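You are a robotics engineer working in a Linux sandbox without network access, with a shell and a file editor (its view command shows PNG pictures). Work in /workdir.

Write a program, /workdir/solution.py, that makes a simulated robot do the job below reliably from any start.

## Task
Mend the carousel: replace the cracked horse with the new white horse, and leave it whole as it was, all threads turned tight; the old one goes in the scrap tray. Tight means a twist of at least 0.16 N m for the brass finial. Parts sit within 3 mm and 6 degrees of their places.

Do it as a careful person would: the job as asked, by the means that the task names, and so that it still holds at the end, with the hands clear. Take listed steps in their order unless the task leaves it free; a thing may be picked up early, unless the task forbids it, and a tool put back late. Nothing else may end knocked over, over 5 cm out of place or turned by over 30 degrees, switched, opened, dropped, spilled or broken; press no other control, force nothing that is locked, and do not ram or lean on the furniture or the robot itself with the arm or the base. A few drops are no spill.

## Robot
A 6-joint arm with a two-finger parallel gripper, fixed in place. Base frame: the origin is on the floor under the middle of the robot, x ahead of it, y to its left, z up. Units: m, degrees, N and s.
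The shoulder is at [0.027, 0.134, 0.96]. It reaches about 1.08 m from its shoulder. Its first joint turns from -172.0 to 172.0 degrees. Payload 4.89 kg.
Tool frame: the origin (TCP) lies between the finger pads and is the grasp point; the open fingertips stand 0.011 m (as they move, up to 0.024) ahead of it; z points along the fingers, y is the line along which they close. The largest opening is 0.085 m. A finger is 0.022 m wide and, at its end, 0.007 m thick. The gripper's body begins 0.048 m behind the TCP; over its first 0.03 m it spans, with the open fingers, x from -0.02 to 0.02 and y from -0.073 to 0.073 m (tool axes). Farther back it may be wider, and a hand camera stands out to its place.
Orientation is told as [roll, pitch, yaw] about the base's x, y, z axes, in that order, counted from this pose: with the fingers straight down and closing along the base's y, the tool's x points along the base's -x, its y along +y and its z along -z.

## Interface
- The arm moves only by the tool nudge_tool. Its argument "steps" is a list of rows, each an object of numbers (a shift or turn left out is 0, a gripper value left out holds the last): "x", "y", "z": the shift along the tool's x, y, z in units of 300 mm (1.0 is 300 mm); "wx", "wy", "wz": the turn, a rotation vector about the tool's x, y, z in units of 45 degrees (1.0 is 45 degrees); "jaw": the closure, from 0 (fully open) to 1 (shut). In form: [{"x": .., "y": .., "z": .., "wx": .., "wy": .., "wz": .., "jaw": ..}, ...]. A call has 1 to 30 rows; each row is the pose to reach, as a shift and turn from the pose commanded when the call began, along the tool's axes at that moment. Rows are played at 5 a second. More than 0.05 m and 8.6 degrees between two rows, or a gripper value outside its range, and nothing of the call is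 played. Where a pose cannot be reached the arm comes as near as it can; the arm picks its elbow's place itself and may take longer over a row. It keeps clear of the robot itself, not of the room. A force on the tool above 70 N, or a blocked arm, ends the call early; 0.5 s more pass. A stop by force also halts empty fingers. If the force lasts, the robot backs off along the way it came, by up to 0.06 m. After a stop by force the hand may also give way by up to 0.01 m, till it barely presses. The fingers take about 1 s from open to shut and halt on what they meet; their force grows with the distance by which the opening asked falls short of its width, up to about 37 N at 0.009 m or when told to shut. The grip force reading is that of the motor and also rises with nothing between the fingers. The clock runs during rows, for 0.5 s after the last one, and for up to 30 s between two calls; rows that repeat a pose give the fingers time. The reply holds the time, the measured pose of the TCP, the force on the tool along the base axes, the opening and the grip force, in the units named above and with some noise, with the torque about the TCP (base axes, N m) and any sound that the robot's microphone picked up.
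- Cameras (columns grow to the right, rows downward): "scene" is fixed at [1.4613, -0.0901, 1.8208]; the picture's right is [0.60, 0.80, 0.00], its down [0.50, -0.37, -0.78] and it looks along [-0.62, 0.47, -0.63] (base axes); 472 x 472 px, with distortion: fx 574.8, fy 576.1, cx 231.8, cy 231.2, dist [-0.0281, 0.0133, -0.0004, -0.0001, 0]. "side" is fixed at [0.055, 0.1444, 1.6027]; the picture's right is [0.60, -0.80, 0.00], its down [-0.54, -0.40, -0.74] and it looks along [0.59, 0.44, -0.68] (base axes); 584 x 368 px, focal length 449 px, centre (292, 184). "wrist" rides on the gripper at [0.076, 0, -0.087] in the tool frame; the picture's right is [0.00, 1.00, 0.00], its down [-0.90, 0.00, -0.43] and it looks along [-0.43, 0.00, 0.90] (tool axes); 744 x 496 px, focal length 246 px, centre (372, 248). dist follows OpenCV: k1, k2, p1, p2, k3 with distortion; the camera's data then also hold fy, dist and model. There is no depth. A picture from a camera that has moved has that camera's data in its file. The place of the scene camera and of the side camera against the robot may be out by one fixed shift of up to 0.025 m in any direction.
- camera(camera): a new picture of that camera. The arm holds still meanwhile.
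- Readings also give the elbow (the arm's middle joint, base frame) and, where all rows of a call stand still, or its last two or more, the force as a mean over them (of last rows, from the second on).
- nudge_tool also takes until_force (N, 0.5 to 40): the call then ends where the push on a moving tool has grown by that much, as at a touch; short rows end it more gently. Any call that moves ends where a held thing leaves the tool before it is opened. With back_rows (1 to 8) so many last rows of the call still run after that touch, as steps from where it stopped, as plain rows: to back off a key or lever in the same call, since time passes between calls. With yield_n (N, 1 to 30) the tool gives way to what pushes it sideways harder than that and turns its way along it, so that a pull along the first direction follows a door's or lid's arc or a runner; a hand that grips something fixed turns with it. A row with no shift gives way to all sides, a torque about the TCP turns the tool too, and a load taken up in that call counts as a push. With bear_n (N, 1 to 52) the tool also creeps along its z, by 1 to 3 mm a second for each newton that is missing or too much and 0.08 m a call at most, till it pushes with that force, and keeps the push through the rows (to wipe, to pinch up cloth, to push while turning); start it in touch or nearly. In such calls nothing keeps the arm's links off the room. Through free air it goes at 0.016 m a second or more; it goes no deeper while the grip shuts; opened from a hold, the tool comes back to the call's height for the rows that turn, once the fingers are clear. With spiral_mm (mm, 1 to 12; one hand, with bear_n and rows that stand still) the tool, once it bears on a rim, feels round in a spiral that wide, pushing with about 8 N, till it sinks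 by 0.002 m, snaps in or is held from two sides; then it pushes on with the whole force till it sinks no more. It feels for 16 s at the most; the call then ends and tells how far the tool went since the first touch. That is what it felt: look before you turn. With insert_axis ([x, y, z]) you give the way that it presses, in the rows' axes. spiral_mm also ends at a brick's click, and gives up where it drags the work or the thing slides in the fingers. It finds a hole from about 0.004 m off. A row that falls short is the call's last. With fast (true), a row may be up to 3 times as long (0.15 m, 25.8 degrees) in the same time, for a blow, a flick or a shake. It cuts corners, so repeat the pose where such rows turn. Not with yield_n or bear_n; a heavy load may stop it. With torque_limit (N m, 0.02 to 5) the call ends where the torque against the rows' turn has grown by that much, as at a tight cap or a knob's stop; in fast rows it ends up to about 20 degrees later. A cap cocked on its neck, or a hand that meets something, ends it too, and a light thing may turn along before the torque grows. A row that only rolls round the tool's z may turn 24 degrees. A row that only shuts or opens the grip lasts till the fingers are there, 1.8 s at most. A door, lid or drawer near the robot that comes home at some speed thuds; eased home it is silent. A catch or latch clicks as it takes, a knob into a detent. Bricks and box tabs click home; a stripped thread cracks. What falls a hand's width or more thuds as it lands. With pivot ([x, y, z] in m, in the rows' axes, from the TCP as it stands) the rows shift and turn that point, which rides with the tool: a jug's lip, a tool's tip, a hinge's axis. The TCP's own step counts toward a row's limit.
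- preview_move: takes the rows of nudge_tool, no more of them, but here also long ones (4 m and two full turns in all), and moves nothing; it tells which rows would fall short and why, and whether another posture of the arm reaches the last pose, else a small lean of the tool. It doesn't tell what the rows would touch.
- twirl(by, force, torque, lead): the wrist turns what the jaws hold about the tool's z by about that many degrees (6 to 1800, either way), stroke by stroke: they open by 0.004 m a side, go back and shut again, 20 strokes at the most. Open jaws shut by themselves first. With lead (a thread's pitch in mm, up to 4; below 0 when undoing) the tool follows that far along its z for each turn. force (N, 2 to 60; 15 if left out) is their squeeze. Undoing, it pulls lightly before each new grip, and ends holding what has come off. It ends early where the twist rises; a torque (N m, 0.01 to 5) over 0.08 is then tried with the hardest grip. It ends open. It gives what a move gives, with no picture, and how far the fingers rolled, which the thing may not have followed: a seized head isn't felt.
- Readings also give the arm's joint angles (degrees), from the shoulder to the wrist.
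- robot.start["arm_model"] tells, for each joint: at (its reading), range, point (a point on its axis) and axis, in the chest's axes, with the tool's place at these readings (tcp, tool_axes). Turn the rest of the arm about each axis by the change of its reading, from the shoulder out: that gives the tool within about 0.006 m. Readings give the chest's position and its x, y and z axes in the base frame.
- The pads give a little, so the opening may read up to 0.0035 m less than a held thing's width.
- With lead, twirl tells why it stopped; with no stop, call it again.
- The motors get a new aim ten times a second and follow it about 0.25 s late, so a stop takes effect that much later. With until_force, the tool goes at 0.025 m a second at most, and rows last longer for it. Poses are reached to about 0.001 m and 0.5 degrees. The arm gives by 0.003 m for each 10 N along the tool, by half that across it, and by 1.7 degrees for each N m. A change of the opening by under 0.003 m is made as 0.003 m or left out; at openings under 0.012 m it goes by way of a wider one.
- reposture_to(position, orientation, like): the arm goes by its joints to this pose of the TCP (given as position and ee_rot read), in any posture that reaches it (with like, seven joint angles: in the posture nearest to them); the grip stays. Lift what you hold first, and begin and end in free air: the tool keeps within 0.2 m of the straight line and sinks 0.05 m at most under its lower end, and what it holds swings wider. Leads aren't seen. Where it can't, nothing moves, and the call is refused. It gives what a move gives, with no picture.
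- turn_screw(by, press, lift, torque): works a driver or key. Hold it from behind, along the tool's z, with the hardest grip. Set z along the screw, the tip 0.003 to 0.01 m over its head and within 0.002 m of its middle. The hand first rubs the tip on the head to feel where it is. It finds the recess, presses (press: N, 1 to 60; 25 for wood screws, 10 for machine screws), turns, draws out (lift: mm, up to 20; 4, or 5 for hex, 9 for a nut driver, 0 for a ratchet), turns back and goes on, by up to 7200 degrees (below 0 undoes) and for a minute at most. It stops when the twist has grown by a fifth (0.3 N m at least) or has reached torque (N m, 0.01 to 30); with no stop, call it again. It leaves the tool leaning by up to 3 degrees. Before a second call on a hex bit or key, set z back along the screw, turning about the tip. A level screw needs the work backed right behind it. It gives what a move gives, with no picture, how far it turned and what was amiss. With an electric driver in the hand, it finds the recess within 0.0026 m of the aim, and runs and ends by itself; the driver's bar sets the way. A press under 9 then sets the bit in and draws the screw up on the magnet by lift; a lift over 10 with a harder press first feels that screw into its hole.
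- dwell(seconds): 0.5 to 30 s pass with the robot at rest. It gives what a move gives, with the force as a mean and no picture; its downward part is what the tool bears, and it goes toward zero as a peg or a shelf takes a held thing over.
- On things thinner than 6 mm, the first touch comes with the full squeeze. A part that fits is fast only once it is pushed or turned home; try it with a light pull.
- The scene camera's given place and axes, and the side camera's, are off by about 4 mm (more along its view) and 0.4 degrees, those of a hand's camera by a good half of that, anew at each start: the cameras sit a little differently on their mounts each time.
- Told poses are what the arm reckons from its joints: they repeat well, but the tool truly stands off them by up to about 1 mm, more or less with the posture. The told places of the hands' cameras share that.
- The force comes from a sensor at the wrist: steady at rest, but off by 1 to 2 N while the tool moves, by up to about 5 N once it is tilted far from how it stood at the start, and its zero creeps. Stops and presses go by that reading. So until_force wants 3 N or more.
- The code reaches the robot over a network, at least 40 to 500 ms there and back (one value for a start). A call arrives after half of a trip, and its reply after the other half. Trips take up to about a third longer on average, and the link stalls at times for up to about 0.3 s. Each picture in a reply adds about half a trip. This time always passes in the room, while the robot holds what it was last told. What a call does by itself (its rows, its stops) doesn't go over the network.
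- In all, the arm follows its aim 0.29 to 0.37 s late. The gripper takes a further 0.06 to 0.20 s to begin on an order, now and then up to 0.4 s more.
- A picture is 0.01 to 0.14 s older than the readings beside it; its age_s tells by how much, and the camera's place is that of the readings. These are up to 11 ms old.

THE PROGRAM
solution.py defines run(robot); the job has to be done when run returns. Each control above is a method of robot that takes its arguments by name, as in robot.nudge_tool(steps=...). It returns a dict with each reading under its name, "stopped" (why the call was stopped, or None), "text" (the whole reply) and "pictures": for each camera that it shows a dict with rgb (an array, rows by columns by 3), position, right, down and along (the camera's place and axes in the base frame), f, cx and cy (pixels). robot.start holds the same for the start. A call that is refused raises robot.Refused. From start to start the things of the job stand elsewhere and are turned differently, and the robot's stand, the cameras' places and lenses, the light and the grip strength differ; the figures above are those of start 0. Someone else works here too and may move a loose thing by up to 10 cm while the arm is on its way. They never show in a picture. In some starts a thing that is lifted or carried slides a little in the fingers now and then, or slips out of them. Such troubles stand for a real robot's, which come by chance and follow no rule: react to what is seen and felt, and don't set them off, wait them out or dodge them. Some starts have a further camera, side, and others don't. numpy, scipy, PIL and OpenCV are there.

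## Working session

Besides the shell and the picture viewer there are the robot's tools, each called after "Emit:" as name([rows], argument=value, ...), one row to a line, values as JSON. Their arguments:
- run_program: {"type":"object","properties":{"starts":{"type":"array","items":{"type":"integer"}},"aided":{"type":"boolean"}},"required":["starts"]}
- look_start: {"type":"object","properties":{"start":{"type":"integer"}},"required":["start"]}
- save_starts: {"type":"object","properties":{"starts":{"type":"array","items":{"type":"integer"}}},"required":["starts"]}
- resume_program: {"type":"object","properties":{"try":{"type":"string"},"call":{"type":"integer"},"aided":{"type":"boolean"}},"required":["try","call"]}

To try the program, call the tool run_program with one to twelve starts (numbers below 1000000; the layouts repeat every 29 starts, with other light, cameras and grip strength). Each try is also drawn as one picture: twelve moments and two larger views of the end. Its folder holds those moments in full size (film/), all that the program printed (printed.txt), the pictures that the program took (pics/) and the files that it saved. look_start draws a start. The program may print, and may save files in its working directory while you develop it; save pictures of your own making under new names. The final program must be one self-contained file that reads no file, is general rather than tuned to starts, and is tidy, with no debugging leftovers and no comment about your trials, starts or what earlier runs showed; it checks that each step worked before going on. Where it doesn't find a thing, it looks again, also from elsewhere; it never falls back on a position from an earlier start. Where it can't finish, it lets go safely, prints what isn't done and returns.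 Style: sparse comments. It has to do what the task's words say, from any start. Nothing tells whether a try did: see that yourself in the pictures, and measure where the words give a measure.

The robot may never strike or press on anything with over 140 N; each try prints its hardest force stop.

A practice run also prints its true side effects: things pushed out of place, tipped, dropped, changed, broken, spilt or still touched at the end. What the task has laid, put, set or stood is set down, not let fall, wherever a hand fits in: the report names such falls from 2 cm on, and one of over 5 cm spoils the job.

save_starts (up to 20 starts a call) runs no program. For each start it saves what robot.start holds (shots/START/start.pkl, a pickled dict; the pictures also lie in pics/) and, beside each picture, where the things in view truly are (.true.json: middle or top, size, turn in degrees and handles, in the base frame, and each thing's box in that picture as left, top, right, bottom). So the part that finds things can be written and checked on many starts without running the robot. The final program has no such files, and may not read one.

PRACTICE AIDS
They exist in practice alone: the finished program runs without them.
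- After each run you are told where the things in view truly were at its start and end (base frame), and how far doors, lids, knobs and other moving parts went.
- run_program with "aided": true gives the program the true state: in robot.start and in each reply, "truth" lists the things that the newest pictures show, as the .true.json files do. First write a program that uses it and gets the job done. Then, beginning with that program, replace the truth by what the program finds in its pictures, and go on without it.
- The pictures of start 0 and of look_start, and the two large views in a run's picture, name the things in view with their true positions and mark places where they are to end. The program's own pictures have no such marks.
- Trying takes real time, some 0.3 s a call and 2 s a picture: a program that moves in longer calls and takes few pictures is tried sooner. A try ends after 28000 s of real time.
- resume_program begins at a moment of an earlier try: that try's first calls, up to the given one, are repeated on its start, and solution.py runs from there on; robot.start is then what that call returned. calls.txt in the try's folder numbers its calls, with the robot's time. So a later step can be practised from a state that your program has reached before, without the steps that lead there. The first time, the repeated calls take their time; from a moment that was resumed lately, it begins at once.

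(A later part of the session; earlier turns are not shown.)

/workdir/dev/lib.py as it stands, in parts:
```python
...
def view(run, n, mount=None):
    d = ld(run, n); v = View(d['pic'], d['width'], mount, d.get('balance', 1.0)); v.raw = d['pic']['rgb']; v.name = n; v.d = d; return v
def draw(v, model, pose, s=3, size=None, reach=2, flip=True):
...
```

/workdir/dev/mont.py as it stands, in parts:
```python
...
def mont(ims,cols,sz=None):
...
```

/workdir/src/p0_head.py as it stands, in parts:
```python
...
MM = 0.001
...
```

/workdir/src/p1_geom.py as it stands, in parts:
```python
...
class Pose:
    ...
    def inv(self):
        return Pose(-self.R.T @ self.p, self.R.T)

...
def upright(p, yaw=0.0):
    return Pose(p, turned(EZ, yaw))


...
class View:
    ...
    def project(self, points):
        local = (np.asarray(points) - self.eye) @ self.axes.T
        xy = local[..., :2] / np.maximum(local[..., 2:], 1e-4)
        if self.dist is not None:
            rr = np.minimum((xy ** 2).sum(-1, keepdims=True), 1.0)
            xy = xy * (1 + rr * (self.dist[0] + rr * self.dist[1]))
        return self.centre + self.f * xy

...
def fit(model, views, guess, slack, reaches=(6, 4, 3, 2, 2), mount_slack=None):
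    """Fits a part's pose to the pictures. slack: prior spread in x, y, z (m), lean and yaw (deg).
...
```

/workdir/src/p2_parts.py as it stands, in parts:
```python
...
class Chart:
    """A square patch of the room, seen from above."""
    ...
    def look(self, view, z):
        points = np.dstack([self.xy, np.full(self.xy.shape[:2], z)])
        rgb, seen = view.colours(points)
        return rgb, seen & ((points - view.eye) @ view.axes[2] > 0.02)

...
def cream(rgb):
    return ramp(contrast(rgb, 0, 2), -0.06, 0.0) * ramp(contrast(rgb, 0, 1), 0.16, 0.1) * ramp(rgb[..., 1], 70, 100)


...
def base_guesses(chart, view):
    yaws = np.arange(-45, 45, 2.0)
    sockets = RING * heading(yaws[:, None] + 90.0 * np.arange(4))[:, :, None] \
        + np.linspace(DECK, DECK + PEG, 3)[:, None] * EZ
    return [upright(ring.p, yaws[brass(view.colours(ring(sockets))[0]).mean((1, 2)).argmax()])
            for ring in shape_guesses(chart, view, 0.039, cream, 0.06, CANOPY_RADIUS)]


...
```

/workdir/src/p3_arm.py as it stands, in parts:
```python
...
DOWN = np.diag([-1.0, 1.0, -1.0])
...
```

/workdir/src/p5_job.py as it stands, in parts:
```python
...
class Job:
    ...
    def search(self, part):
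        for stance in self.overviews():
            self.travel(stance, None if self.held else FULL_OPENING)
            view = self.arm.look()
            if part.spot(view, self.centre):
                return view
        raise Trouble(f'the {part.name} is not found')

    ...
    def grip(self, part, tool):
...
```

```bash
cd /workdir; for s in 8 11; do echo == $s; grep -E "seat|^HAND (canopy|finial)|^SPOT canopy" runs/015_start$s/printed.txt | grep -v -E "settle|LOOK" | sed -e 's/.follow.play//; s/stopped in row.*/STOP/; s/ T-\?0\.[0-9]* w/ w/; s/q6 -\?[0-9]*//' | awk '/close_canopy|screw_on/{p=1} p' | cut -c1-150 | head -$((s==8?26:30)); done
```

```text
== 8
  #144 273.4 close_canopy.seat.feel [0.5105, 0.6311, 1.0572] [0.0, -15.4, 55.8] F[-1.15, -1.04, -3.19] w0.0288 g36   
  #145 278.2 close_canopy.seat.touch [0.5109, 0.6319, 1.0056] [0.0, -15.4, 55.8] F[-1.2, -0.4, -2.7] w0.0288 g36  STOP
  #146 279.5 close_canopy.seat.feel [0.5109, 0.632, 1.0059] [0.0, -15.4, 55.8] F[-1.18, -0.58, -2.77] w0.0288 g36   
  #147 280.8 close_canopy.seat.go [0.5112, 0.632, 1.0064] [0.0, -14.7, 55.8] F[-0.6, -0.6, -2.3] w0.0288 g36   
  #148 282.2 close_canopy.seat.touch [0.5112, 0.6323, 1.0055] [0.0, -14.8, 55.8] F[-0.6, -0.4, -0.8] w0.0288 g36  STOP
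  #149 283.5 close_canopy.seat.feel [0.5112, 0.6323, 1.0055] [0.0, -14.8, 55.8] F[-0.47, -0.17, -1.19] w0.0288 g36   
  #150 284.8 close_canopy.seat.go [0.5112, 0.6322, 1.006] [0.0, -15.5, 55.8] F[-1.0, -0.2, -2.7] w0.0288 g36   
  #151 286.1 close_canopy.seat.touch [0.5113, 0.6324, 1.0053] [0.0, -15.6, 55.8] F[-0.9, 0.2, -1.1] w0.0288 g36  STOP
  #152 287.4 close_canopy.seat.feel [0.5112, 0.6323, 1.0053] [0.0, -15.5, 55.8] F[-0.78, 0.15, -1.37] w0.0288 g36   
  #153 288.7 close_canopy.seat.go [0.5113, 0.6325, 1.0059] [0.0, -14.8, 55.8] F[-1.1, -0.2, -2.8] w0.0288 g36   
  #154 290.1 close_canopy.seat.touch [0.5114, 0.6326, 1.0056] [0.0, -14.9, 55.8] F[-1.3, -0.6, -0.7] w0.0288 g36  STOP
  #155 291.4 close_canopy.seat.feel [0.5114, 0.6326, 1.0056] [0.0, -14.9, 55.8] F[-1.27, -0.53, -0.9] w0.0288 g36   
  #156 292.7 close_canopy.seat.go [0.5112, 0.6328, 1.0056] [0.3, -15.1, 55.7] F[-0.6, -3.0, -2.8] w0.0288 g36   
  #157 294.0 close_canopy.seat.touch [0.5111, 0.6327, 1.0055] [0.3, -15.2, 55.7] F[-0.7, -0.8, -1.0] w0.0288 g36  STOP
  #158 295.3 close_canopy.seat.feel [0.5111, 0.6327, 1.0055] [0.3, -15.2, 55.7] F[-0.81, -0.75, -1.09] w0.0288 g36   
  #159 296.6 close_canopy.seat.go [0.5113, 0.6334, 1.0058] [-0.1, -15.1, 55.8] F[-3.7, -3.8, -2.5] w0.0288 g36   
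  #160 298.9 close_canopy.seat.go [0.5117, 0.6347, 1.0592] [0.0, -15.4, 55.8] F[-0.8, -0.1, -3.2] w0.0288 g36   
HAND canopy [514.8 638.9 988.3] yaw 10.8 lean 0.6 sup 0.79 moved [-0.8 -1.4 -5.2]  TRUE [0.514, 0.639, 1.015] yaw -19.0 tilt 1 z [0.986, 1.044]
  #165 304.7 close_canopy.seat.feel [0.5111, 0.633, 1.0623] [0.0, -16.1, 56.3] F[-0.72, -0.23, -3.55] w0.0288 g36   
  #166 307.1 close_canopy.seat.touch [0.5114, 0.6328, 1.0453] [0.0, -16.1, 56.3] F[-1.4, 0.4, -0.9] w0.0288 g36  STOP
  #167 308.4 close_canopy.seat.feel [0.5114, 0.6328, 1.0453] [0.0, -16.1, 56.3] F[-1.25, 0.35, -1.16] w0.0288 g36   
  #168 309.7 close_canopy.seat.go [0.5116, 0.6329, 1.0456] [0.3, -15.7, 56.7] F[-1.4, -0.2, -3.1] w0.0288 g36   
  #169 311.1 close_canopy.seat.touch [0.511, 0.6328, 1.0453] [0.3, -15.8, 56.7] F[-0.6, -0.1, -1.8] w0.0288 g36  STOP
  #170 312.4 close_canopy.seat.feel [0.511, 0.6328, 1.0453] [0.3, -15.8, 56.7] F[-0.62, 0.16, -1.81] w0.0288 g36   
  #171 313.7 close_canopy.seat.go [0.511, 0.6329, 1.0456] [0.3, -15.7, 56.2] F[-1.0, -0.1, -3.6] w0.0288 g36   
  #172 315.0 close_canopy.seat.touch [0.5111, 0.633, 1.0453] [0.3, -15.8, 56.2] F[-0.7, 0.5, -1.3] w0.0288 g35  STOP
== 11
  #145 240.6 close_canopy.seat.feel [0.4728, 0.6236, 1.0572] [-0.2, -15.2, 56.7] F[-0.24, -0.35, -2.5] w0.0295 g44   
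  #146 245.6 close_canopy.seat.touch [0.4728, 0.6233, 0.9997] [-0.2, -15.2, 56.8] F[-0.3, -0.1, 0.2] w0.0295 g44  STOP
SPOT canopy v26 [475.9 628.4 933.7] yaw -39.6 lean 0.0 sup 0.88  TRUE [0.476, 0.629, 0.961] yaw -10.0 tilt 0 z [0.934, 0.989]
HAND finial [269.8 783.7 820.4] yaw 105.4 lean 0.4 sup 0.74 moved [-1.1 -0.5  0.3]  TRUE [0.27, 0.784, 0.835] yaw 60.0 tilt 0 z [0.82, 0.85]
HAND finial [ 474.3  627.  1006.3] yaw 120.5 lean 1.0 sup 0.55 moved [-0.1 -0.   0.3]  TRUE [0.475, 0.628, 1.021] yaw 75.0 tilt 0 z [1.006, 1.036]
SPOT canopy v29 [475.5 628.5 934. ] yaw -39.6 lean 0.0 sup 0.78  TRUE [0.476, 0.629, 0.961] yaw -10.0 tilt 0 z [0.934, 0.989]
  #165 271.9 screw_on.seat.feel [0.4751, 0.6294, 1.0264] [0.1, -1.0, -154.1] F[-0.1, -0.79, -0.03] w0.0245 g44   
  #166 273.4 screw_on.seat.touch [0.4751, 0.6292, 1.0242] [0.1, -0.9, -154.1] F[-0.1, 0.1, 0.4] w0.0245 g44  STOP
  #167 274.5 screw_on.seat.go [0.4743, 0.6288, 1.0282] [0.1, -1.0, -154.1] F[-0.1, 0.0, -0.9] w0.0245 g44   
HAND finial [ 474.8  629.3 1002.9] yaw -123.6 lean 0.3 sup 0.55 moved [-0.1  1.1  0.2]  TRUE [0.474, 0.629, 1.017] yaw -169.0 tilt 1 z [1.002, 1.032]
  #170 276.9 screw_on.seat.feel [0.475, 0.628, 1.0268] [0.1, -1.0, -154.1] F[0.23, -0.39, -0.9] w0.0245 g43   
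  #171 278.3 screw_on.seat.touch [0.4751, 0.6279, 1.0244] [0.1, -0.9, -154.1] F[-0.4, -0.5, 0.1] w0.0245 g44  STOP
  #172 279.4 screw_on.seat.go [0.4747, 0.6278, 1.0283] [0.1, -1.5, -154.1] F[-0.8, 0.0, -1.2] w0.0245 g44   
HAND finial [ 475.3  628.4 1003.1] yaw -123.6 lean 0.9 sup 0.62 moved [0.2 0.2 0.1]  TRUE [0.475, 0.628, 1.017] yaw -169.0 tilt 2 z [1.002, 1.032]
  #177 284.0 screw_on.seat.feel [0.4764, 0.6278, 1.0262] [0.6, -0.9, -154.1] F[-0.19, -0.09, -0.86] w0.0245 g44   
  #178 285.5 screw_on.seat.touch [0.4762, 0.6277, 1.0243] [0.6, -0.9, -154.1] F[-0.3, -0.1, 0.2] w0.0245 g44  STOP
  #179 286.6 screw_on.seat.go [0.4755, 0.6285, 1.028] [1.1, -0.9, -153.6] F[-0.4, -0.6, -1.5] w0.0245 g44   
HAND finial [ 476.1  629.1 1003.1] yaw -123.2 lean 0.3 sup 0.62 moved [-0.4  0.2  0.2]  TRUE [0.475, 0.629, 1.017] yaw -169.0 tilt 2 z [1.001, 1.032]
  #182 289.0 screw_on.seat.feel [0.474, 0.6275, 1.0262] [1.1, -0.9, -153.6] F[-0.39, -0.22, -0.94] w0.0245 g44   
  #183 290.3 screw_on.seat.touch [0.4733, 0.6285, 1.0243] [1.1, -0.9, -153.6] F[-0.2, -0.8, 0.3] w0.0245 g44  STOP
  #184 291.4 screw_on.seat.go [0.4742, 0.6267, 1.0279] [0.6, -0.9, -154.2] F[-0.3, -0.5, -0.7] w0.0245 g44   
HAND finial [ 475.   627.4 1003. ] yaw -123.8 lean 0.3 sup 0.48 moved [ 0.3 -0.1 -0. ]  TRUE [0.474, 0.627, 1.017] yaw -169.0 tilt 1 z [1.001, 1.032]
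  #187 293.9 screw_on.seat.feel [0.475, 0.6292, 1.026] [0.6, -0.9, -154.2] F[-0.11, -0.15, -0.88] w0.0245 g44   
  #188 295.3 screw_on.seat.touch [0.4749, 0.6294, 1.0244] [0.6, -0.9, -154.2] F[0.1, 0.2, 0.0] w0.0245 g44  STOP
  #189 296.4 screw_on.seat.go [0.4747, 0.629, 1.0279] [1.2, -1.4, -154.2] F[-0.3, -0.9, -1.1] w0.0245 g43   
HAND finial [ 475.8  629.5 1002.8] yaw -123.8 lean 0.6 sup 0.62 moved [ 0.4  0.1 -0.1]  TRUE [0.475, 0.629, 1.017] yaw -169.0 tilt 2 z [1.001, 1.032]
  #192 298.8 screw_on.seat.feel [0.4742, 0.6263, 1.0255] [1.1, -0.9, -153.7] F[-0.18, -0.27, -0.54] w0.0245 g44   
  #193 300.1 screw_on.seat.touch [0.4741, 0.6263, 1.0246] [1.1, -0.9, -153.7] F[-0.8, -0.2, -0.1] w0.0245 g44  STOP
  #194 301.2 screw_on.seat.go [0.4743, 0.6261, 1.0276] [0.6, -0.9, -154.2] F[0.3, -0.2, -0.6] w0.0245 g44   
HAND finial [ 475.2  626.4 1002.6] yaw -123.9 lean 0.3 sup 0.55 moved [-0.3 -0.5  0.1]  TRUE [0.474, 0.626, 1.016] yaw -169.0 tilt 1 z [1.001, 1.032]
```

```bash
cd /workdir; f() { sed -e 's/.follow.play//; s/stopped in row.*/STOP/; s/ T-\?0\.[0-9]* w/ w/; s/q6 -\?[0-9]*//' | cut -c1-165; }; grep -E "^(HAND|MATCH|SPOT)" runs/015_start8/printed.txt | grep -v "NOT FOUND" | awk 'NR>8' | sed -e 's/guess.*TRUE/TRUE/' | cut -c1-160 | grep -E "HAND|SPOT (canopy|finial)" | head -22; echo; grep -E "^  #(19[5-9]|20[0-9]) " runs/015_start11/printed.txt | f
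```

```text
HAND finial [ 515.1  637.3 1007.7] yaw -124.6 lean 0.6 sup 0.53 moved [ 0.9  0.9 -0.1]  TRUE [0.514, 0.637, 1.023] yaw -176.0 tilt 0 z [1.007, 1.038]
HAND finial [594.5 522.2 829.9] yaw 45.8 lean 0.1 sup 0.70 moved [0.8 0.5 0.2]  TRUE [0.594, 0.522, 0.845] yaw -6.0 tilt 0 z [0.83, 0.86]
SPOT canopy v08 [514.5 637.2 934.1] yaw 11.5 lean 0.0 sup 0.87  TRUE [0.514, 0.637, 0.961] yaw -18.0 tilt 0 z [0.934, 0.989]
HAND canopy [ 514.3  637.2 1005.8] yaw 11.5 lean 0.2 sup 0.77 moved [-0.2 -0.1  0.1]  TRUE [0.514, 0.637, 1.033] yaw -19.0 tilt 0 z [1.006, 1.061]
HAND canopy [309.9 701.5 826.4] yaw 26.2 lean 0.2 sup 0.78 moved [-0.1 -0.2 -3. ]  TRUE [0.309, 0.701, 0.853] yaw -4.0 tilt 0 z [0.825, 0.881]
HAND cracked horse [499.1 589.6 863.7] yaw -17.6 lean 0.6 sup 0.77 moved [ 0.6  0.2 -0.4]  TRUE [0.499, 0.588, 0.914] yaw -19.0 tilt 0 z [0.864, 0.965]
HAND cracked horse [481.6 537.4 863.7] yaw -17.9 lean 0.5 sup 0.76 moved [-0.3  0.4  0.2]  TRUE [0.482, 0.536, 0.914] yaw -19.0 tilt 0 z [0.864, 0.965]
HAND cracked horse [307.1 514.8 864.1] yaw 0.5 lean 0.3 sup 0.81 moved [ 0.4 -0.4 -0.1]  TRUE [0.307, 0.514, 0.915] yaw 0.0 tilt 1 z [0.864, 0.966]
HAND cracked horse [306.2 570.8 838.5] yaw 179.7 lean 77.8 sup 0.90 moved [ 0.3 -0.5 -0.3]  TRUE [0.304, 0.521, 0.849] yaw -180.0 tilt 78 z [0.832, 0.867]
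HAND new horse [688.7 473.3 864.1] yaw -2.7 lean 0.6 sup 0.84 moved [-1.3 -0.4 -0.2]  TRUE [0.689, 0.473, 0.914] yaw -3.0 tilt 0 z [0.864, 0.965]
HAND new horse [480.4 537.1 864.5] yaw -18.2 lean 0.8 sup 0.66 moved [ 0.5  0.4 -0.6]  TRUE [0.481, 0.536, 0.915] yaw -19.0 tilt 1 z [0.865, 0.966]
HAND new horse [497.4 588.8 859.6] yaw -19.3 lean 0.2 sup 0.82 moved [-0.1 -0.4  0.4]  TRUE [0.498, 0.588, 0.91] yaw -19.0 tilt 0 z [0.86, 0.961]
SPOT canopy v23 [309.1 702.7 800.3] yaw 26.2 lean 0.0 sup 0.89  TRUE [0.309, 0.702, 0.827] yaw -4.0 tilt 0 z [0.8, 0.855]
HAND canopy [308.8 702.8 820.3] yaw 25.9 lean 0.0 sup 0.74 moved [-0.4  0.1 -0.1]  TRUE [0.308, 0.702, 0.848] yaw -4.0 tilt 0 z [0.82, 0.875]
HAND canopy [ 514.1  636.5 1006.6] yaw 11.5 lean 0.5 sup 0.77 moved [-0.2  0.1  0.1]  TRUE [0.514, 0.636, 1.034] yaw -19.0 tilt 0 z [1.006, 1.062]
HAND canopy [514.8 638.9 988.3] yaw 10.8 lean 0.6 sup 0.79 moved [-0.8 -1.4 -5.2]  TRUE [0.514, 0.639, 1.015] yaw -19.0 tilt 1 z [0.986, 1.044]
HAND canopy [513.5 638.  993.2] yaw 11.4 lean 1.0 sup 0.78 moved [-0.3 -0.3 -0.4]  TRUE [0.513, 0.638, 1.02] yaw -19.0 tilt 1 z [0.991, 1.05]
HAND canopy [515.9 637.5 992.4] yaw 11.4 lean 0.1 sup 0.78 moved [ 0.  -0.1 -0.2]  TRUE [0.515, 0.637, 1.02] yaw -19.0 tilt 0 z [0.992, 1.048]
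HAND canopy [513.3 637.5 993.6] yaw 11.4 lean 0.5 sup 0.78 moved [-0.1 -0.1  0.1]  TRUE [0.513, 0.637, 1.021] yaw -19.0 tilt 1 z [0.993, 1.049]
HAND canopy [514.8 638.1 993. ] yaw 11.9 lean 0.1 sup 0.78 moved [ 0.1 -0.4  0.1]  TRUE [0.514, 0.638, 1.02] yaw -18.0 tilt 0 z [0.993, 1.048]
SPOT canopy v31 [514.7 636.6 934. ] yaw 11.3 lean 0.0 sup 0.86  TRUE [0.514, 0.636, 0.961] yaw -19.0 tilt 0 z [0.934, 0.989]
SPOT finial v32 [595.3 521.8 800.1] yaw 45.8 lean 0.0 sup 0.73  TRUE [0.594, 0.521, 0.815] yaw -5.0 tilt 0 z [0.8, 0.83]

  #196 302.5 screw_on.seat.settle.go [0.4761, 0.6296, 1.0252] [0.6, -1.4, -154.2] F[-0.5, 0.0, -0.7] w0.0245 g44   
  #197 303.7 screw_on.seat.settle.go [0.4761, 0.6296, 1.0254] [0.7, -1.4, -154.2] F[-0.6, 0.0, -0.9] w0.0245 g44   
  #198 304.8 screw_on.seat.feel [0.4761, 0.6296, 1.0253] [0.7, -1.4, -154.2] F[-0.54, -0.04, -0.86] w0.0245 g44   
  #199 306.2 screw_on.seat.touch [0.4767, 0.6291, 1.0213] [0.6, -1.3, -154.2] F[0.3, -0.7, 0.1] w0.0245 g44  STOP
  #200 311.4 screw_on.go [0.4767, 0.6294, 1.021] [0.6, -0.9, 51.2] F[-3.6, -2.9, 0.0] w0.0245 g44   
  #201 314.5 screw_on.go [0.4762, 0.6302, 1.0208] [0.6, -0.8, -30.1] F[-5.0, 1.9, 0.1] w0.0245 g44   
  #202 315.5 screw_on.finial_is_fast.feel [0.4762, 0.6301, 1.0208] [0.7, -0.7, -30.1] F[-4.8, 1.98, 0.1] w0.0245 g44   
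  #203 316.6 screw_on.finial_is_fast.play [0.4767, 0.6299, 1.0209] [0.7, -0.7, -30.1] F[-4.1, 1.5, -3.7] w0.0245 g44   
  #204 317.7 screw_on.finial_is_fast.feel [0.4767, 0.6298, 1.0209] [0.7, -0.7, -30.1] F[-4.0, 1.53, -3.44] w0.0245 g44   
  #205 318.8 screw_on.finial_is_fast.play [0.4763, 0.63, 1.0207] [0.7, -0.8, -30.1] F[-5.1, 0.0, -0.1] w0.0245 g43   
  #206 320.4 screw_on.regrip_finial.jaws.play [0.4761, 0.6301, 1.0207] [0.7, -0.8, -30.2] F[-0.98, -0.5, -0.18] w0.0337 g0   
  #207 323.3 screw_on.regrip_finial.roll.play [0.4784, 0.6291, 1.0207] [0.3, 1.1, -153.5] F[-0.2, 0.1, -0.2] w0.0337 g0   
  #208 324.4 screw_on.regrip_finial.settle.go [0.4767, 0.6279, 1.0209] [-0.2, 0.0, -153.6] F[-0.5, -0.2, -0.2] w0.0337 g0   
  #209 325.5 screw_on.regrip_finial.settle.go [0.4768, 0.6279, 1.0208] [-0.1, 0.0, -153.6] F[-0.6, 0.1, -0.2] w0.0337 g0   
```

```bash
cd /workdir; grep -E "SPOT tray|lay_in_tray.*(set_down|go)" runs/015_start6/printed.txt | sed -e 's/.follow.play//; s/stopped in row.*/STOP/' | cut -c1-170; cat > dev/t12.py <<'E'
from dev.lib import *
ims=[]
for s,names in ((1,('v11','v12')),(5,('v11','v12')),(4,('v07','v08'))):
    for n in names:
        v=view(f'015_start{s}',n,ld(f'015_start{s}',n)['mount'])
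        if s==4:
            uv=v.project(np.array([0.391,0.796,0.809])); h=30
            im=np.pad(v.raw,((300,300),(300,300),(0,0)))[int(uv[1])+300-h:int(uv[1])+300+h,int(uv[0])+300-h:int(uv[0])+300+h,::-1]
            ims.append(cv2.resize(im,(300,300),interpolation=cv2.INTER_CUBIC)); continue
        t=tru(v,'carousel base')[0]; c=np.array(t['centre']); c[2]=0.8
        ch=Chart(c,0.15,0.002); rgb,seen=ch.look(v,0.839)
        print(s,n,[ps(g) for g in base_guesses(Chart(c,0.5,0.003),v)], ps(fit(base_model,[v],upright(c,t['yaw']),(0.005,0.005,0.0007,0,8))), rgb[45,75].round(), t['centre'],t['yaw'])
        ims.append(np.clip(rgb[::-1,:,::-1],0,255).astype(np.uint8)); ims.append(np.dstack([(cream(rgb)*255)[::-1].astype(np.uint8)]*3))
cv2.imwrite('dev/m1.png',mont(ims,5,(240,240)))
E
python3 -m dev.t12
```

```text
SPOT tray v00 [354.6 564.5 799.9] yaw -0.1 lean 0.0 sup 0.81  TRUE [0.355, 0.565, 0.804] yaw 0.0 tilt None z None
SPOT tray v14 [354.2 564.8 799.9] yaw -0.0 lean 0.0 sup 0.85  TRUE [0.355, 0.565, 0.804] yaw 0.0 tilt None z None
  #95 177.8 scrap_old.lay_in_tray.round_carousel.go [0.3547, 0.5555, 0.971] [-0.2, -34.8, 91.2] F[0.0, 0.7, 0.0] T0.01 w0.0040 g28 q6 -46  
SPOT tray v15 [353.8 563.7 798.9] yaw -0.2 lean 0.0 sup 0.92  TRUE [0.355, 0.565, 0.804] yaw 0.0 tilt None z None
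  #97 183.9 scrap_old.lay_in_tray.go [0.3529, 0.5214, 0.8814] [21.0, 36.8, -57.2] F[-0.5, 0.5, 0.0] T-0.02 w0.0040 g28 q6 106  
  #98 185.7 scrap_old.lay_in_tray.go [0.3524, 0.5159, 0.8702] [0.2, 42.9, -89.9] F[0.2, 1.0, 0.3] T0.03 w0.0040 g28 q6 132  
  #100 187.4 scrap_old.lay_in_tray.set_down.go [0.3527, 0.516, 0.8503] [-0.3, 43.2, -90.2] F[0.0, 0.6, 0.6] T0.04 w0.0040 g28 q6 132  
  #101 190.9 scrap_old.lay_in_tray.set_down.touch [0.3523, 0.516, 0.8286] [-0.3, 43.5, -90.2] F[-0.4, 0.4, 1.9] T-0.03 w0.0040 g29 q6 132 STOP
  #102 192.1 scrap_old.lay_in_tray.set_down.release.jaws.play [0.3523, 0.5159, 0.8286] [-0.3, 43.5, -90.2] F[-0.44, 0.41, 1.12] T-0.03 w0.0200 g0 q6 132  
  #103 193.7 scrap_old.lay_in_tray.set_down.release.go [0.3526, 0.4956, 0.8498] [-0.3, 43.5, -90.2] F[-0.8, 0.5, 0.6] T-0.08 w0.0200 g0 q6 129  
1 v11 ['[475. 630. 800.] yaw 13.00 lean 0.00 sup -1.00', '[643. 684. 800.] yaw 23.00 lean 0.00 sup -1.00', '[247. 858. 800.] yaw -45.00 lean 0.00 sup -1.00'] [475.61 637.13 800.06] yaw 9.29 lean 0.00 sup 0.65 [123. 116.  98.] [0.474, 0.638, 0.899] 10.0
1 v12 ['[472. 627. 800.] yaw 17.00 lean 0.00 sup -1.00', '[ 49. 660. 800.] yaw -45.00 lean 0.00 sup -1.00', '[457. 366. 800.] yaw -45.00 lean 0.00 sup -1.00'] [476.11 636.89 800.09] yaw 8.10 lean 0.00 sup 0.48 [156. 147. 126.] [0.474, 0.638, 0.899] 10.0
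5 v11 ['[471. 569. 800.] yaw 9.00 lean 0.00 sup -1.00', '[639. 665. 800.] yaw 35.00 lean 0.00 sup -1.00', '[ 81. 626. 800.] yaw -45.00 lean 0.00 sup -1.00'] [469.95 578.21 799.71] yaw 8.87 lean 0.00 sup 0.74 [148. 137. 115.] [0.47, 0.58, 0.899] 9.0
5 v12 ['[465. 569. 800.] yaw 11.00 lean 0.00 sup -1.00', '[ 45. 662. 800.] yaw -45.00 lean 0.00 sup -1.00', '[150. 389. 800.] yaw -45.00 lean 0.00 sup -1.00'] [470.2  577.58 800.06] yaw 7.74 lean 0.00 sup 0.62 [147. 136. 114.] [0.47, 0.58, 0.899] 9.0
```

View /workdir/dev/m1.png

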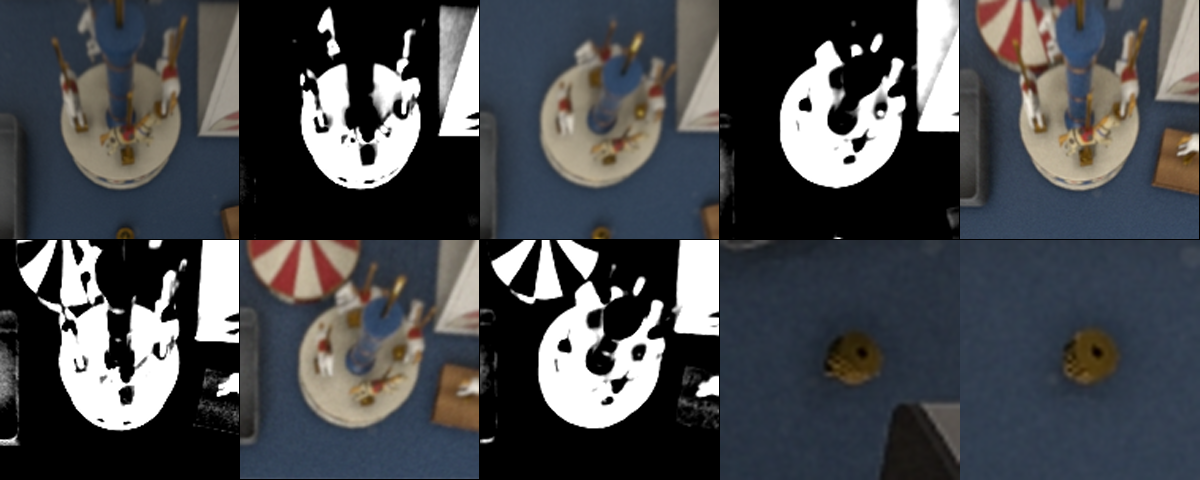

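```bash
cd /workdir; cat > dev/jumps.py <<'E'
import sys,glob,pickle,numpy as np
for d in sorted(glob.glob(f'runs/{sys.argv[1]}_*'),key=lambda s:int(s.split('start')[1])):
    last={}
    for f in sorted(glob.glob(d+'/v*.pkl')):
        p=pickle.load(open(f,'rb'))
        for t in p['truth'] or []:
            if t['name'] in ('scrap tray','wooden block','carousel base','tissue box','leaflet') and 'centre' in t:
                c=np.array(t['centre']); o=last.get(t['name'])
                if o is not None and (np.linalg.norm(c-o[0])>0.0035 or abs(t['yaw']-o[1])>3): print(d[9:],t['name'],o[2],'->',f[-7:-4],p['who'][:30],np.round((c-o[0])*1000),t['yaw']-o[1])
                last[t['name']]=(c,t['yaw'],f[-7:-4]+' '+p['who'][:30])
E
python3 dev/jumps.py 015; python3 dev/jumps.py 013; grep -h -E "set_down.touch" runs/015_start*/printed.txt | grep lay_in | sed -e 's/.*touch.follow.play//; s/stopped in row.*/STOP/' | cut -c1-100; grep -E "^  #10[3-5] " runs/015_start6/printed.txt | cut -c1-150
```

```text
start6 scrap tray v16 scrap_old.lay_in_tray.look -> v17 fit_new.sight.look [7. 2. 0.] 1.0
 [0.2675, 0.6203, 0.836] [0.2, 43.4, -74.7] F[-0.2, -3.0, -0.4] T-0.07 w0.0040 g33 q6 130 STOP
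 [0.2543, 0.5693, 0.8371] [0.0, 43.4, -90.2] F[-1.8, -1.4, -0.9] T-0.13 w0.0040 g40 q6 146 STOP
 [0.2551, 0.5181, 0.8363] [-0.1, 43.3, -89.9] F[0.2, 0.4, 0.1] T0.02 w0.0040 g27 q6 140 STOP
 [0.3047, 0.5653, 0.8366] [-0.1, 43.4, -90.2] F[0.5, -1.3, -1.0] T0.03 w0.0040 g38 q6 141 STOP
 [0.3058, 0.6189, 0.8377] [0.0, 43.3, -90.1] F[-0.8, 0.8, 1.6] T-0.09 w0.0040 g30 q6 146 STOP
 [0.3523, 0.516, 0.8286] [-0.3, 43.5, -90.2] F[-0.4, 0.4, 1.9] T-0.03 w0.0040 g29 q6 132 STOP
 [0.3564, 0.5677, 0.8377] [0.1, 42.9, -89.8] F[1.1, 0.1, -0.6] T0.10 w0.0040 g28 q6 137 STOP
 [0.3059, 0.4701, 0.8383] [0.0, 43.3, -89.8] F[-2.6, 0.5, -2.5] T-0.19 w0.0041 g31 q6 129 STOP
 [0.3164, 0.6701, 0.836] [-0.1, 43.2, -75.5] F[0.3, -1.2, -0.2] T0.01 w0.0040 g31 q6 131 STOP
  #103 193.7 scrap_old.lay_in_tray.set_down.release.go.follow.play [0.3526, 0.4956, 0.8498] [-0.3, 43.5, -90.2] F[-0.8, 0.5, 0.6] T-0.08 w0.0200 g0 q6
  #104 200.4 fit_new.sight.travel.go.follow.play [0.5813, 0.4462, 1.06] [0.0, -15.1, 60.4] F[0.24, -0.09, 0.26] T0.00 w0.0200 g0 q6 -33  
  #105 201.8 fit_new.sight.travel.go.follow.play [0.5809, 0.4462, 1.0197] [0.0, -15.1, 60.3] F[0.2, 0.4, 0.7] T0.01 w0.0200 g0 q6 -33  
```

```bash
cd /workdir; cat > dev/t13.py <<'E'
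from dev.lib import *
import re
for s in (3,6,7,8,9,10,11,12,14):
    run=f'015_start{s}'; L=open(f'runs/{run}/printed.txt').read().split('\n'); out=[]; on=False
    for i,l in enumerate(L):
        if l.startswith('SPOT finial'): last=np.array([float(x) for x in re.search(r'\[(.*?)\]',l)[1].split()])/1000
        if 'screw_on.grip.jaws' in l:
            p,e=[np.array(eval(x)) for x in re.findall(r'\[.*?\]',l)[:2]]
            T=Pose(p,Rotation.from_euler('xyz',e,degrees=True).as_matrix()@DOWN); out.append('kin %s'%np.round(T.inv()(last)*1000,1)); on=True
        if on and l.startswith('HAND finial'):
            d=ld(run,L[i-1].split()[1]); q=np.array([float(x) for x in re.search(r'\[(.*?)\]',l)[1].split()])/1000
            out.append(str(np.round(Pose(d['p'],d['R']).inv()(q)*1000,1)))
    print(s,' '.join(out[:6]).replace('  ',' '))
E
python3 -m dev.t13; grep -h -E "screw_on.seat.touch" runs/015_start*/printed.txt | sed -e 's/.*touch.follow.play//; s/stopped in row.*/STOP/' | cut -c1-80 | head -9;  grep -h -E "screw_on.go" runs/015_start*/printed.txt | awk 'NR%3==0' | sed -e 's/.*go.follow.play//' | cut -c1-80
```

```text
3 kin [-0.1 -0.3 26. ] [ 0.3 0.2 25.7] [ 0.7 -0.3 25.5]
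6 kin [ 0.3 0.2 26.3] [ 0.6 0.2 25.9] [ 0.8 -0.1 25.8]
7 kin [-0.6 -0.3 25.7] [ 0.5 -0.2 25.5] [ 1.3 -0.4 25.3]
8 kin [-0.1 -0.2 26. ] [ 0.1 0.1 26. ] [ 0.8 -0.6 26.1]
9 kin [-0.1 0. 25.7] [ 0.8 0.2 25.3] [ 1.3 0.4 25.2] [ 1.9 0.1 25.1] [ 1.7 -0.4 25. ]
10 kin [ 0.2 0.4 26.5] [ 0.8 -0.3 26.3] [ 1.5 0.2 26. ]
11 kin [-0.1 -0.3 26. ] [ 0.7 0.6 25.7] [ 0.7 0.8 25.4] [ 1.1 -0.3 25.3] [ 1.5 -0.3 25.2] [ 1.2 -0.7 24.9]
12 kin [-0.5 -0.1 25.8] [ 0.3 -0.4 25.6] [ 0.5 -0.1 25.5]
14 kin [-0.2 -0.4 25.9] [ 0.1 0. 25.9] [ 0.5 -0.4 25.7]
 [0.4747, 0.6733, 1.0215] [-0.3, -1.2, -152.2] F[-0.2, -0.4, 0.3] T0.02 w0.0248 
 [0.4751, 0.6292, 1.0242] [0.1, -0.9, -154.1] F[-0.1, 0.1, 0.4] T0.00 w0.0245 g4
 [0.4751, 0.6279, 1.0244] [0.1, -0.9, -154.1] F[-0.4, -0.5, 0.1] T0.00 w0.0245 g
 [0.4762, 0.6277, 1.0243] [0.6, -0.9, -154.1] F[-0.3, -0.1, 0.2] T0.02 w0.0245 g
 [0.4733, 0.6285, 1.0243] [1.1, -0.9, -153.6] F[-0.2, -0.8, 0.3] T-0.01 w0.0245 
 [0.4749, 0.6294, 1.0244] [0.6, -0.9, -154.2] F[0.1, 0.2, 0.0] T0.00 w0.0245 g44
 [0.4741, 0.6263, 1.0246] [1.1, -0.9, -153.7] F[-0.8, -0.2, -0.1] T0.01 w0.0245 
 [0.4767, 0.6291, 1.0213] [0.6, -1.3, -154.2] F[0.3, -0.7, 0.1] T0.02 w0.0245 g4
 [0.4752, 0.6434, 1.0212] [0.1, 0.0, -152.7] F[0.3, -0.6, 0.8] T0.02 w0.0252 g31
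 [0.4754, 0.6737, 1.021] [-0.1, -0.8, -28.1] F[-5.0, 0.5, -0.5] T0.03 w0.0248 g3
 [0.4762, 0.6302, 1.0208] [0.6, -0.8, -30.1] F[-5.0, 1.9, 0.1] T0.02 w0.0245 g44
 [0.4746, 0.6435, 1.0203] [-0.1, -0.3, -28.7] F[-4.0, -1.8, 0.2] T0.03 w0.0252 g
 [0.516, 0.5934, 1.0223] [0.8, 0.6, -34.3] F[-2.3, 0.9, -0.9] T-0.03 w0.0253 g42
 [0.5353, 0.6541, 1.0205] [0.0, -0.1, -31.5] F[-4.0, -1.2, 0.5] T0.04 w0.0248 g3
 [0.5593, 0.6688, 1.0206] [0.1, -0.6, -32.0] F[-3.1, -0.7, 0.7] T0.02 w0.0243 g3
 [0.5913, 0.5992, 1.0207] [-0.5, -0.6, -37.1] F[-4.8, -1.6, 0.9] T0.02 w0.0248 g
 [0.5148, 0.6369, 1.0208] [-0.5, 0.6, -31.4] F[-2.7, -4.0, 0.0] T0.03 w0.0248 g3
 [0.5244, 0.7103, 1.0209] [-0.8, -1.9, -28.6] F[-2.8, -2.4, -1.7] T0.05 w0.0243 
```

```bash
cd /workdir; cat > dev/t14.py <<'E'
from dev.lib import *
ims=[]
for s,k in ((9,[-0.1,0,25.7]),(11,[-0.1,0,26]),(7,[-0.6,0,25.7])):
    run=f'015_start{s}'; L=open(f'runs/{run}/printed.txt').read().split('\n')
    ns=[L[i-1].split()[1] for i,l in enumerate(L) if l.startswith('HAND finial') and 'screw_on' in L[i-1]][:2]
    for n in ns:
        d=ld(run,n); v=view(run,n,d['mount']); T=Pose(d['p'],d['R']); pose=upright(T(np.array(k)*MM))
        ims.append(draw(v,finial_model,pose))
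cv2.imwrite('dev/m1.png',mont(ims,3,(340,340)))
E
python3 -m dev.t14
```

```text
(no output)
```

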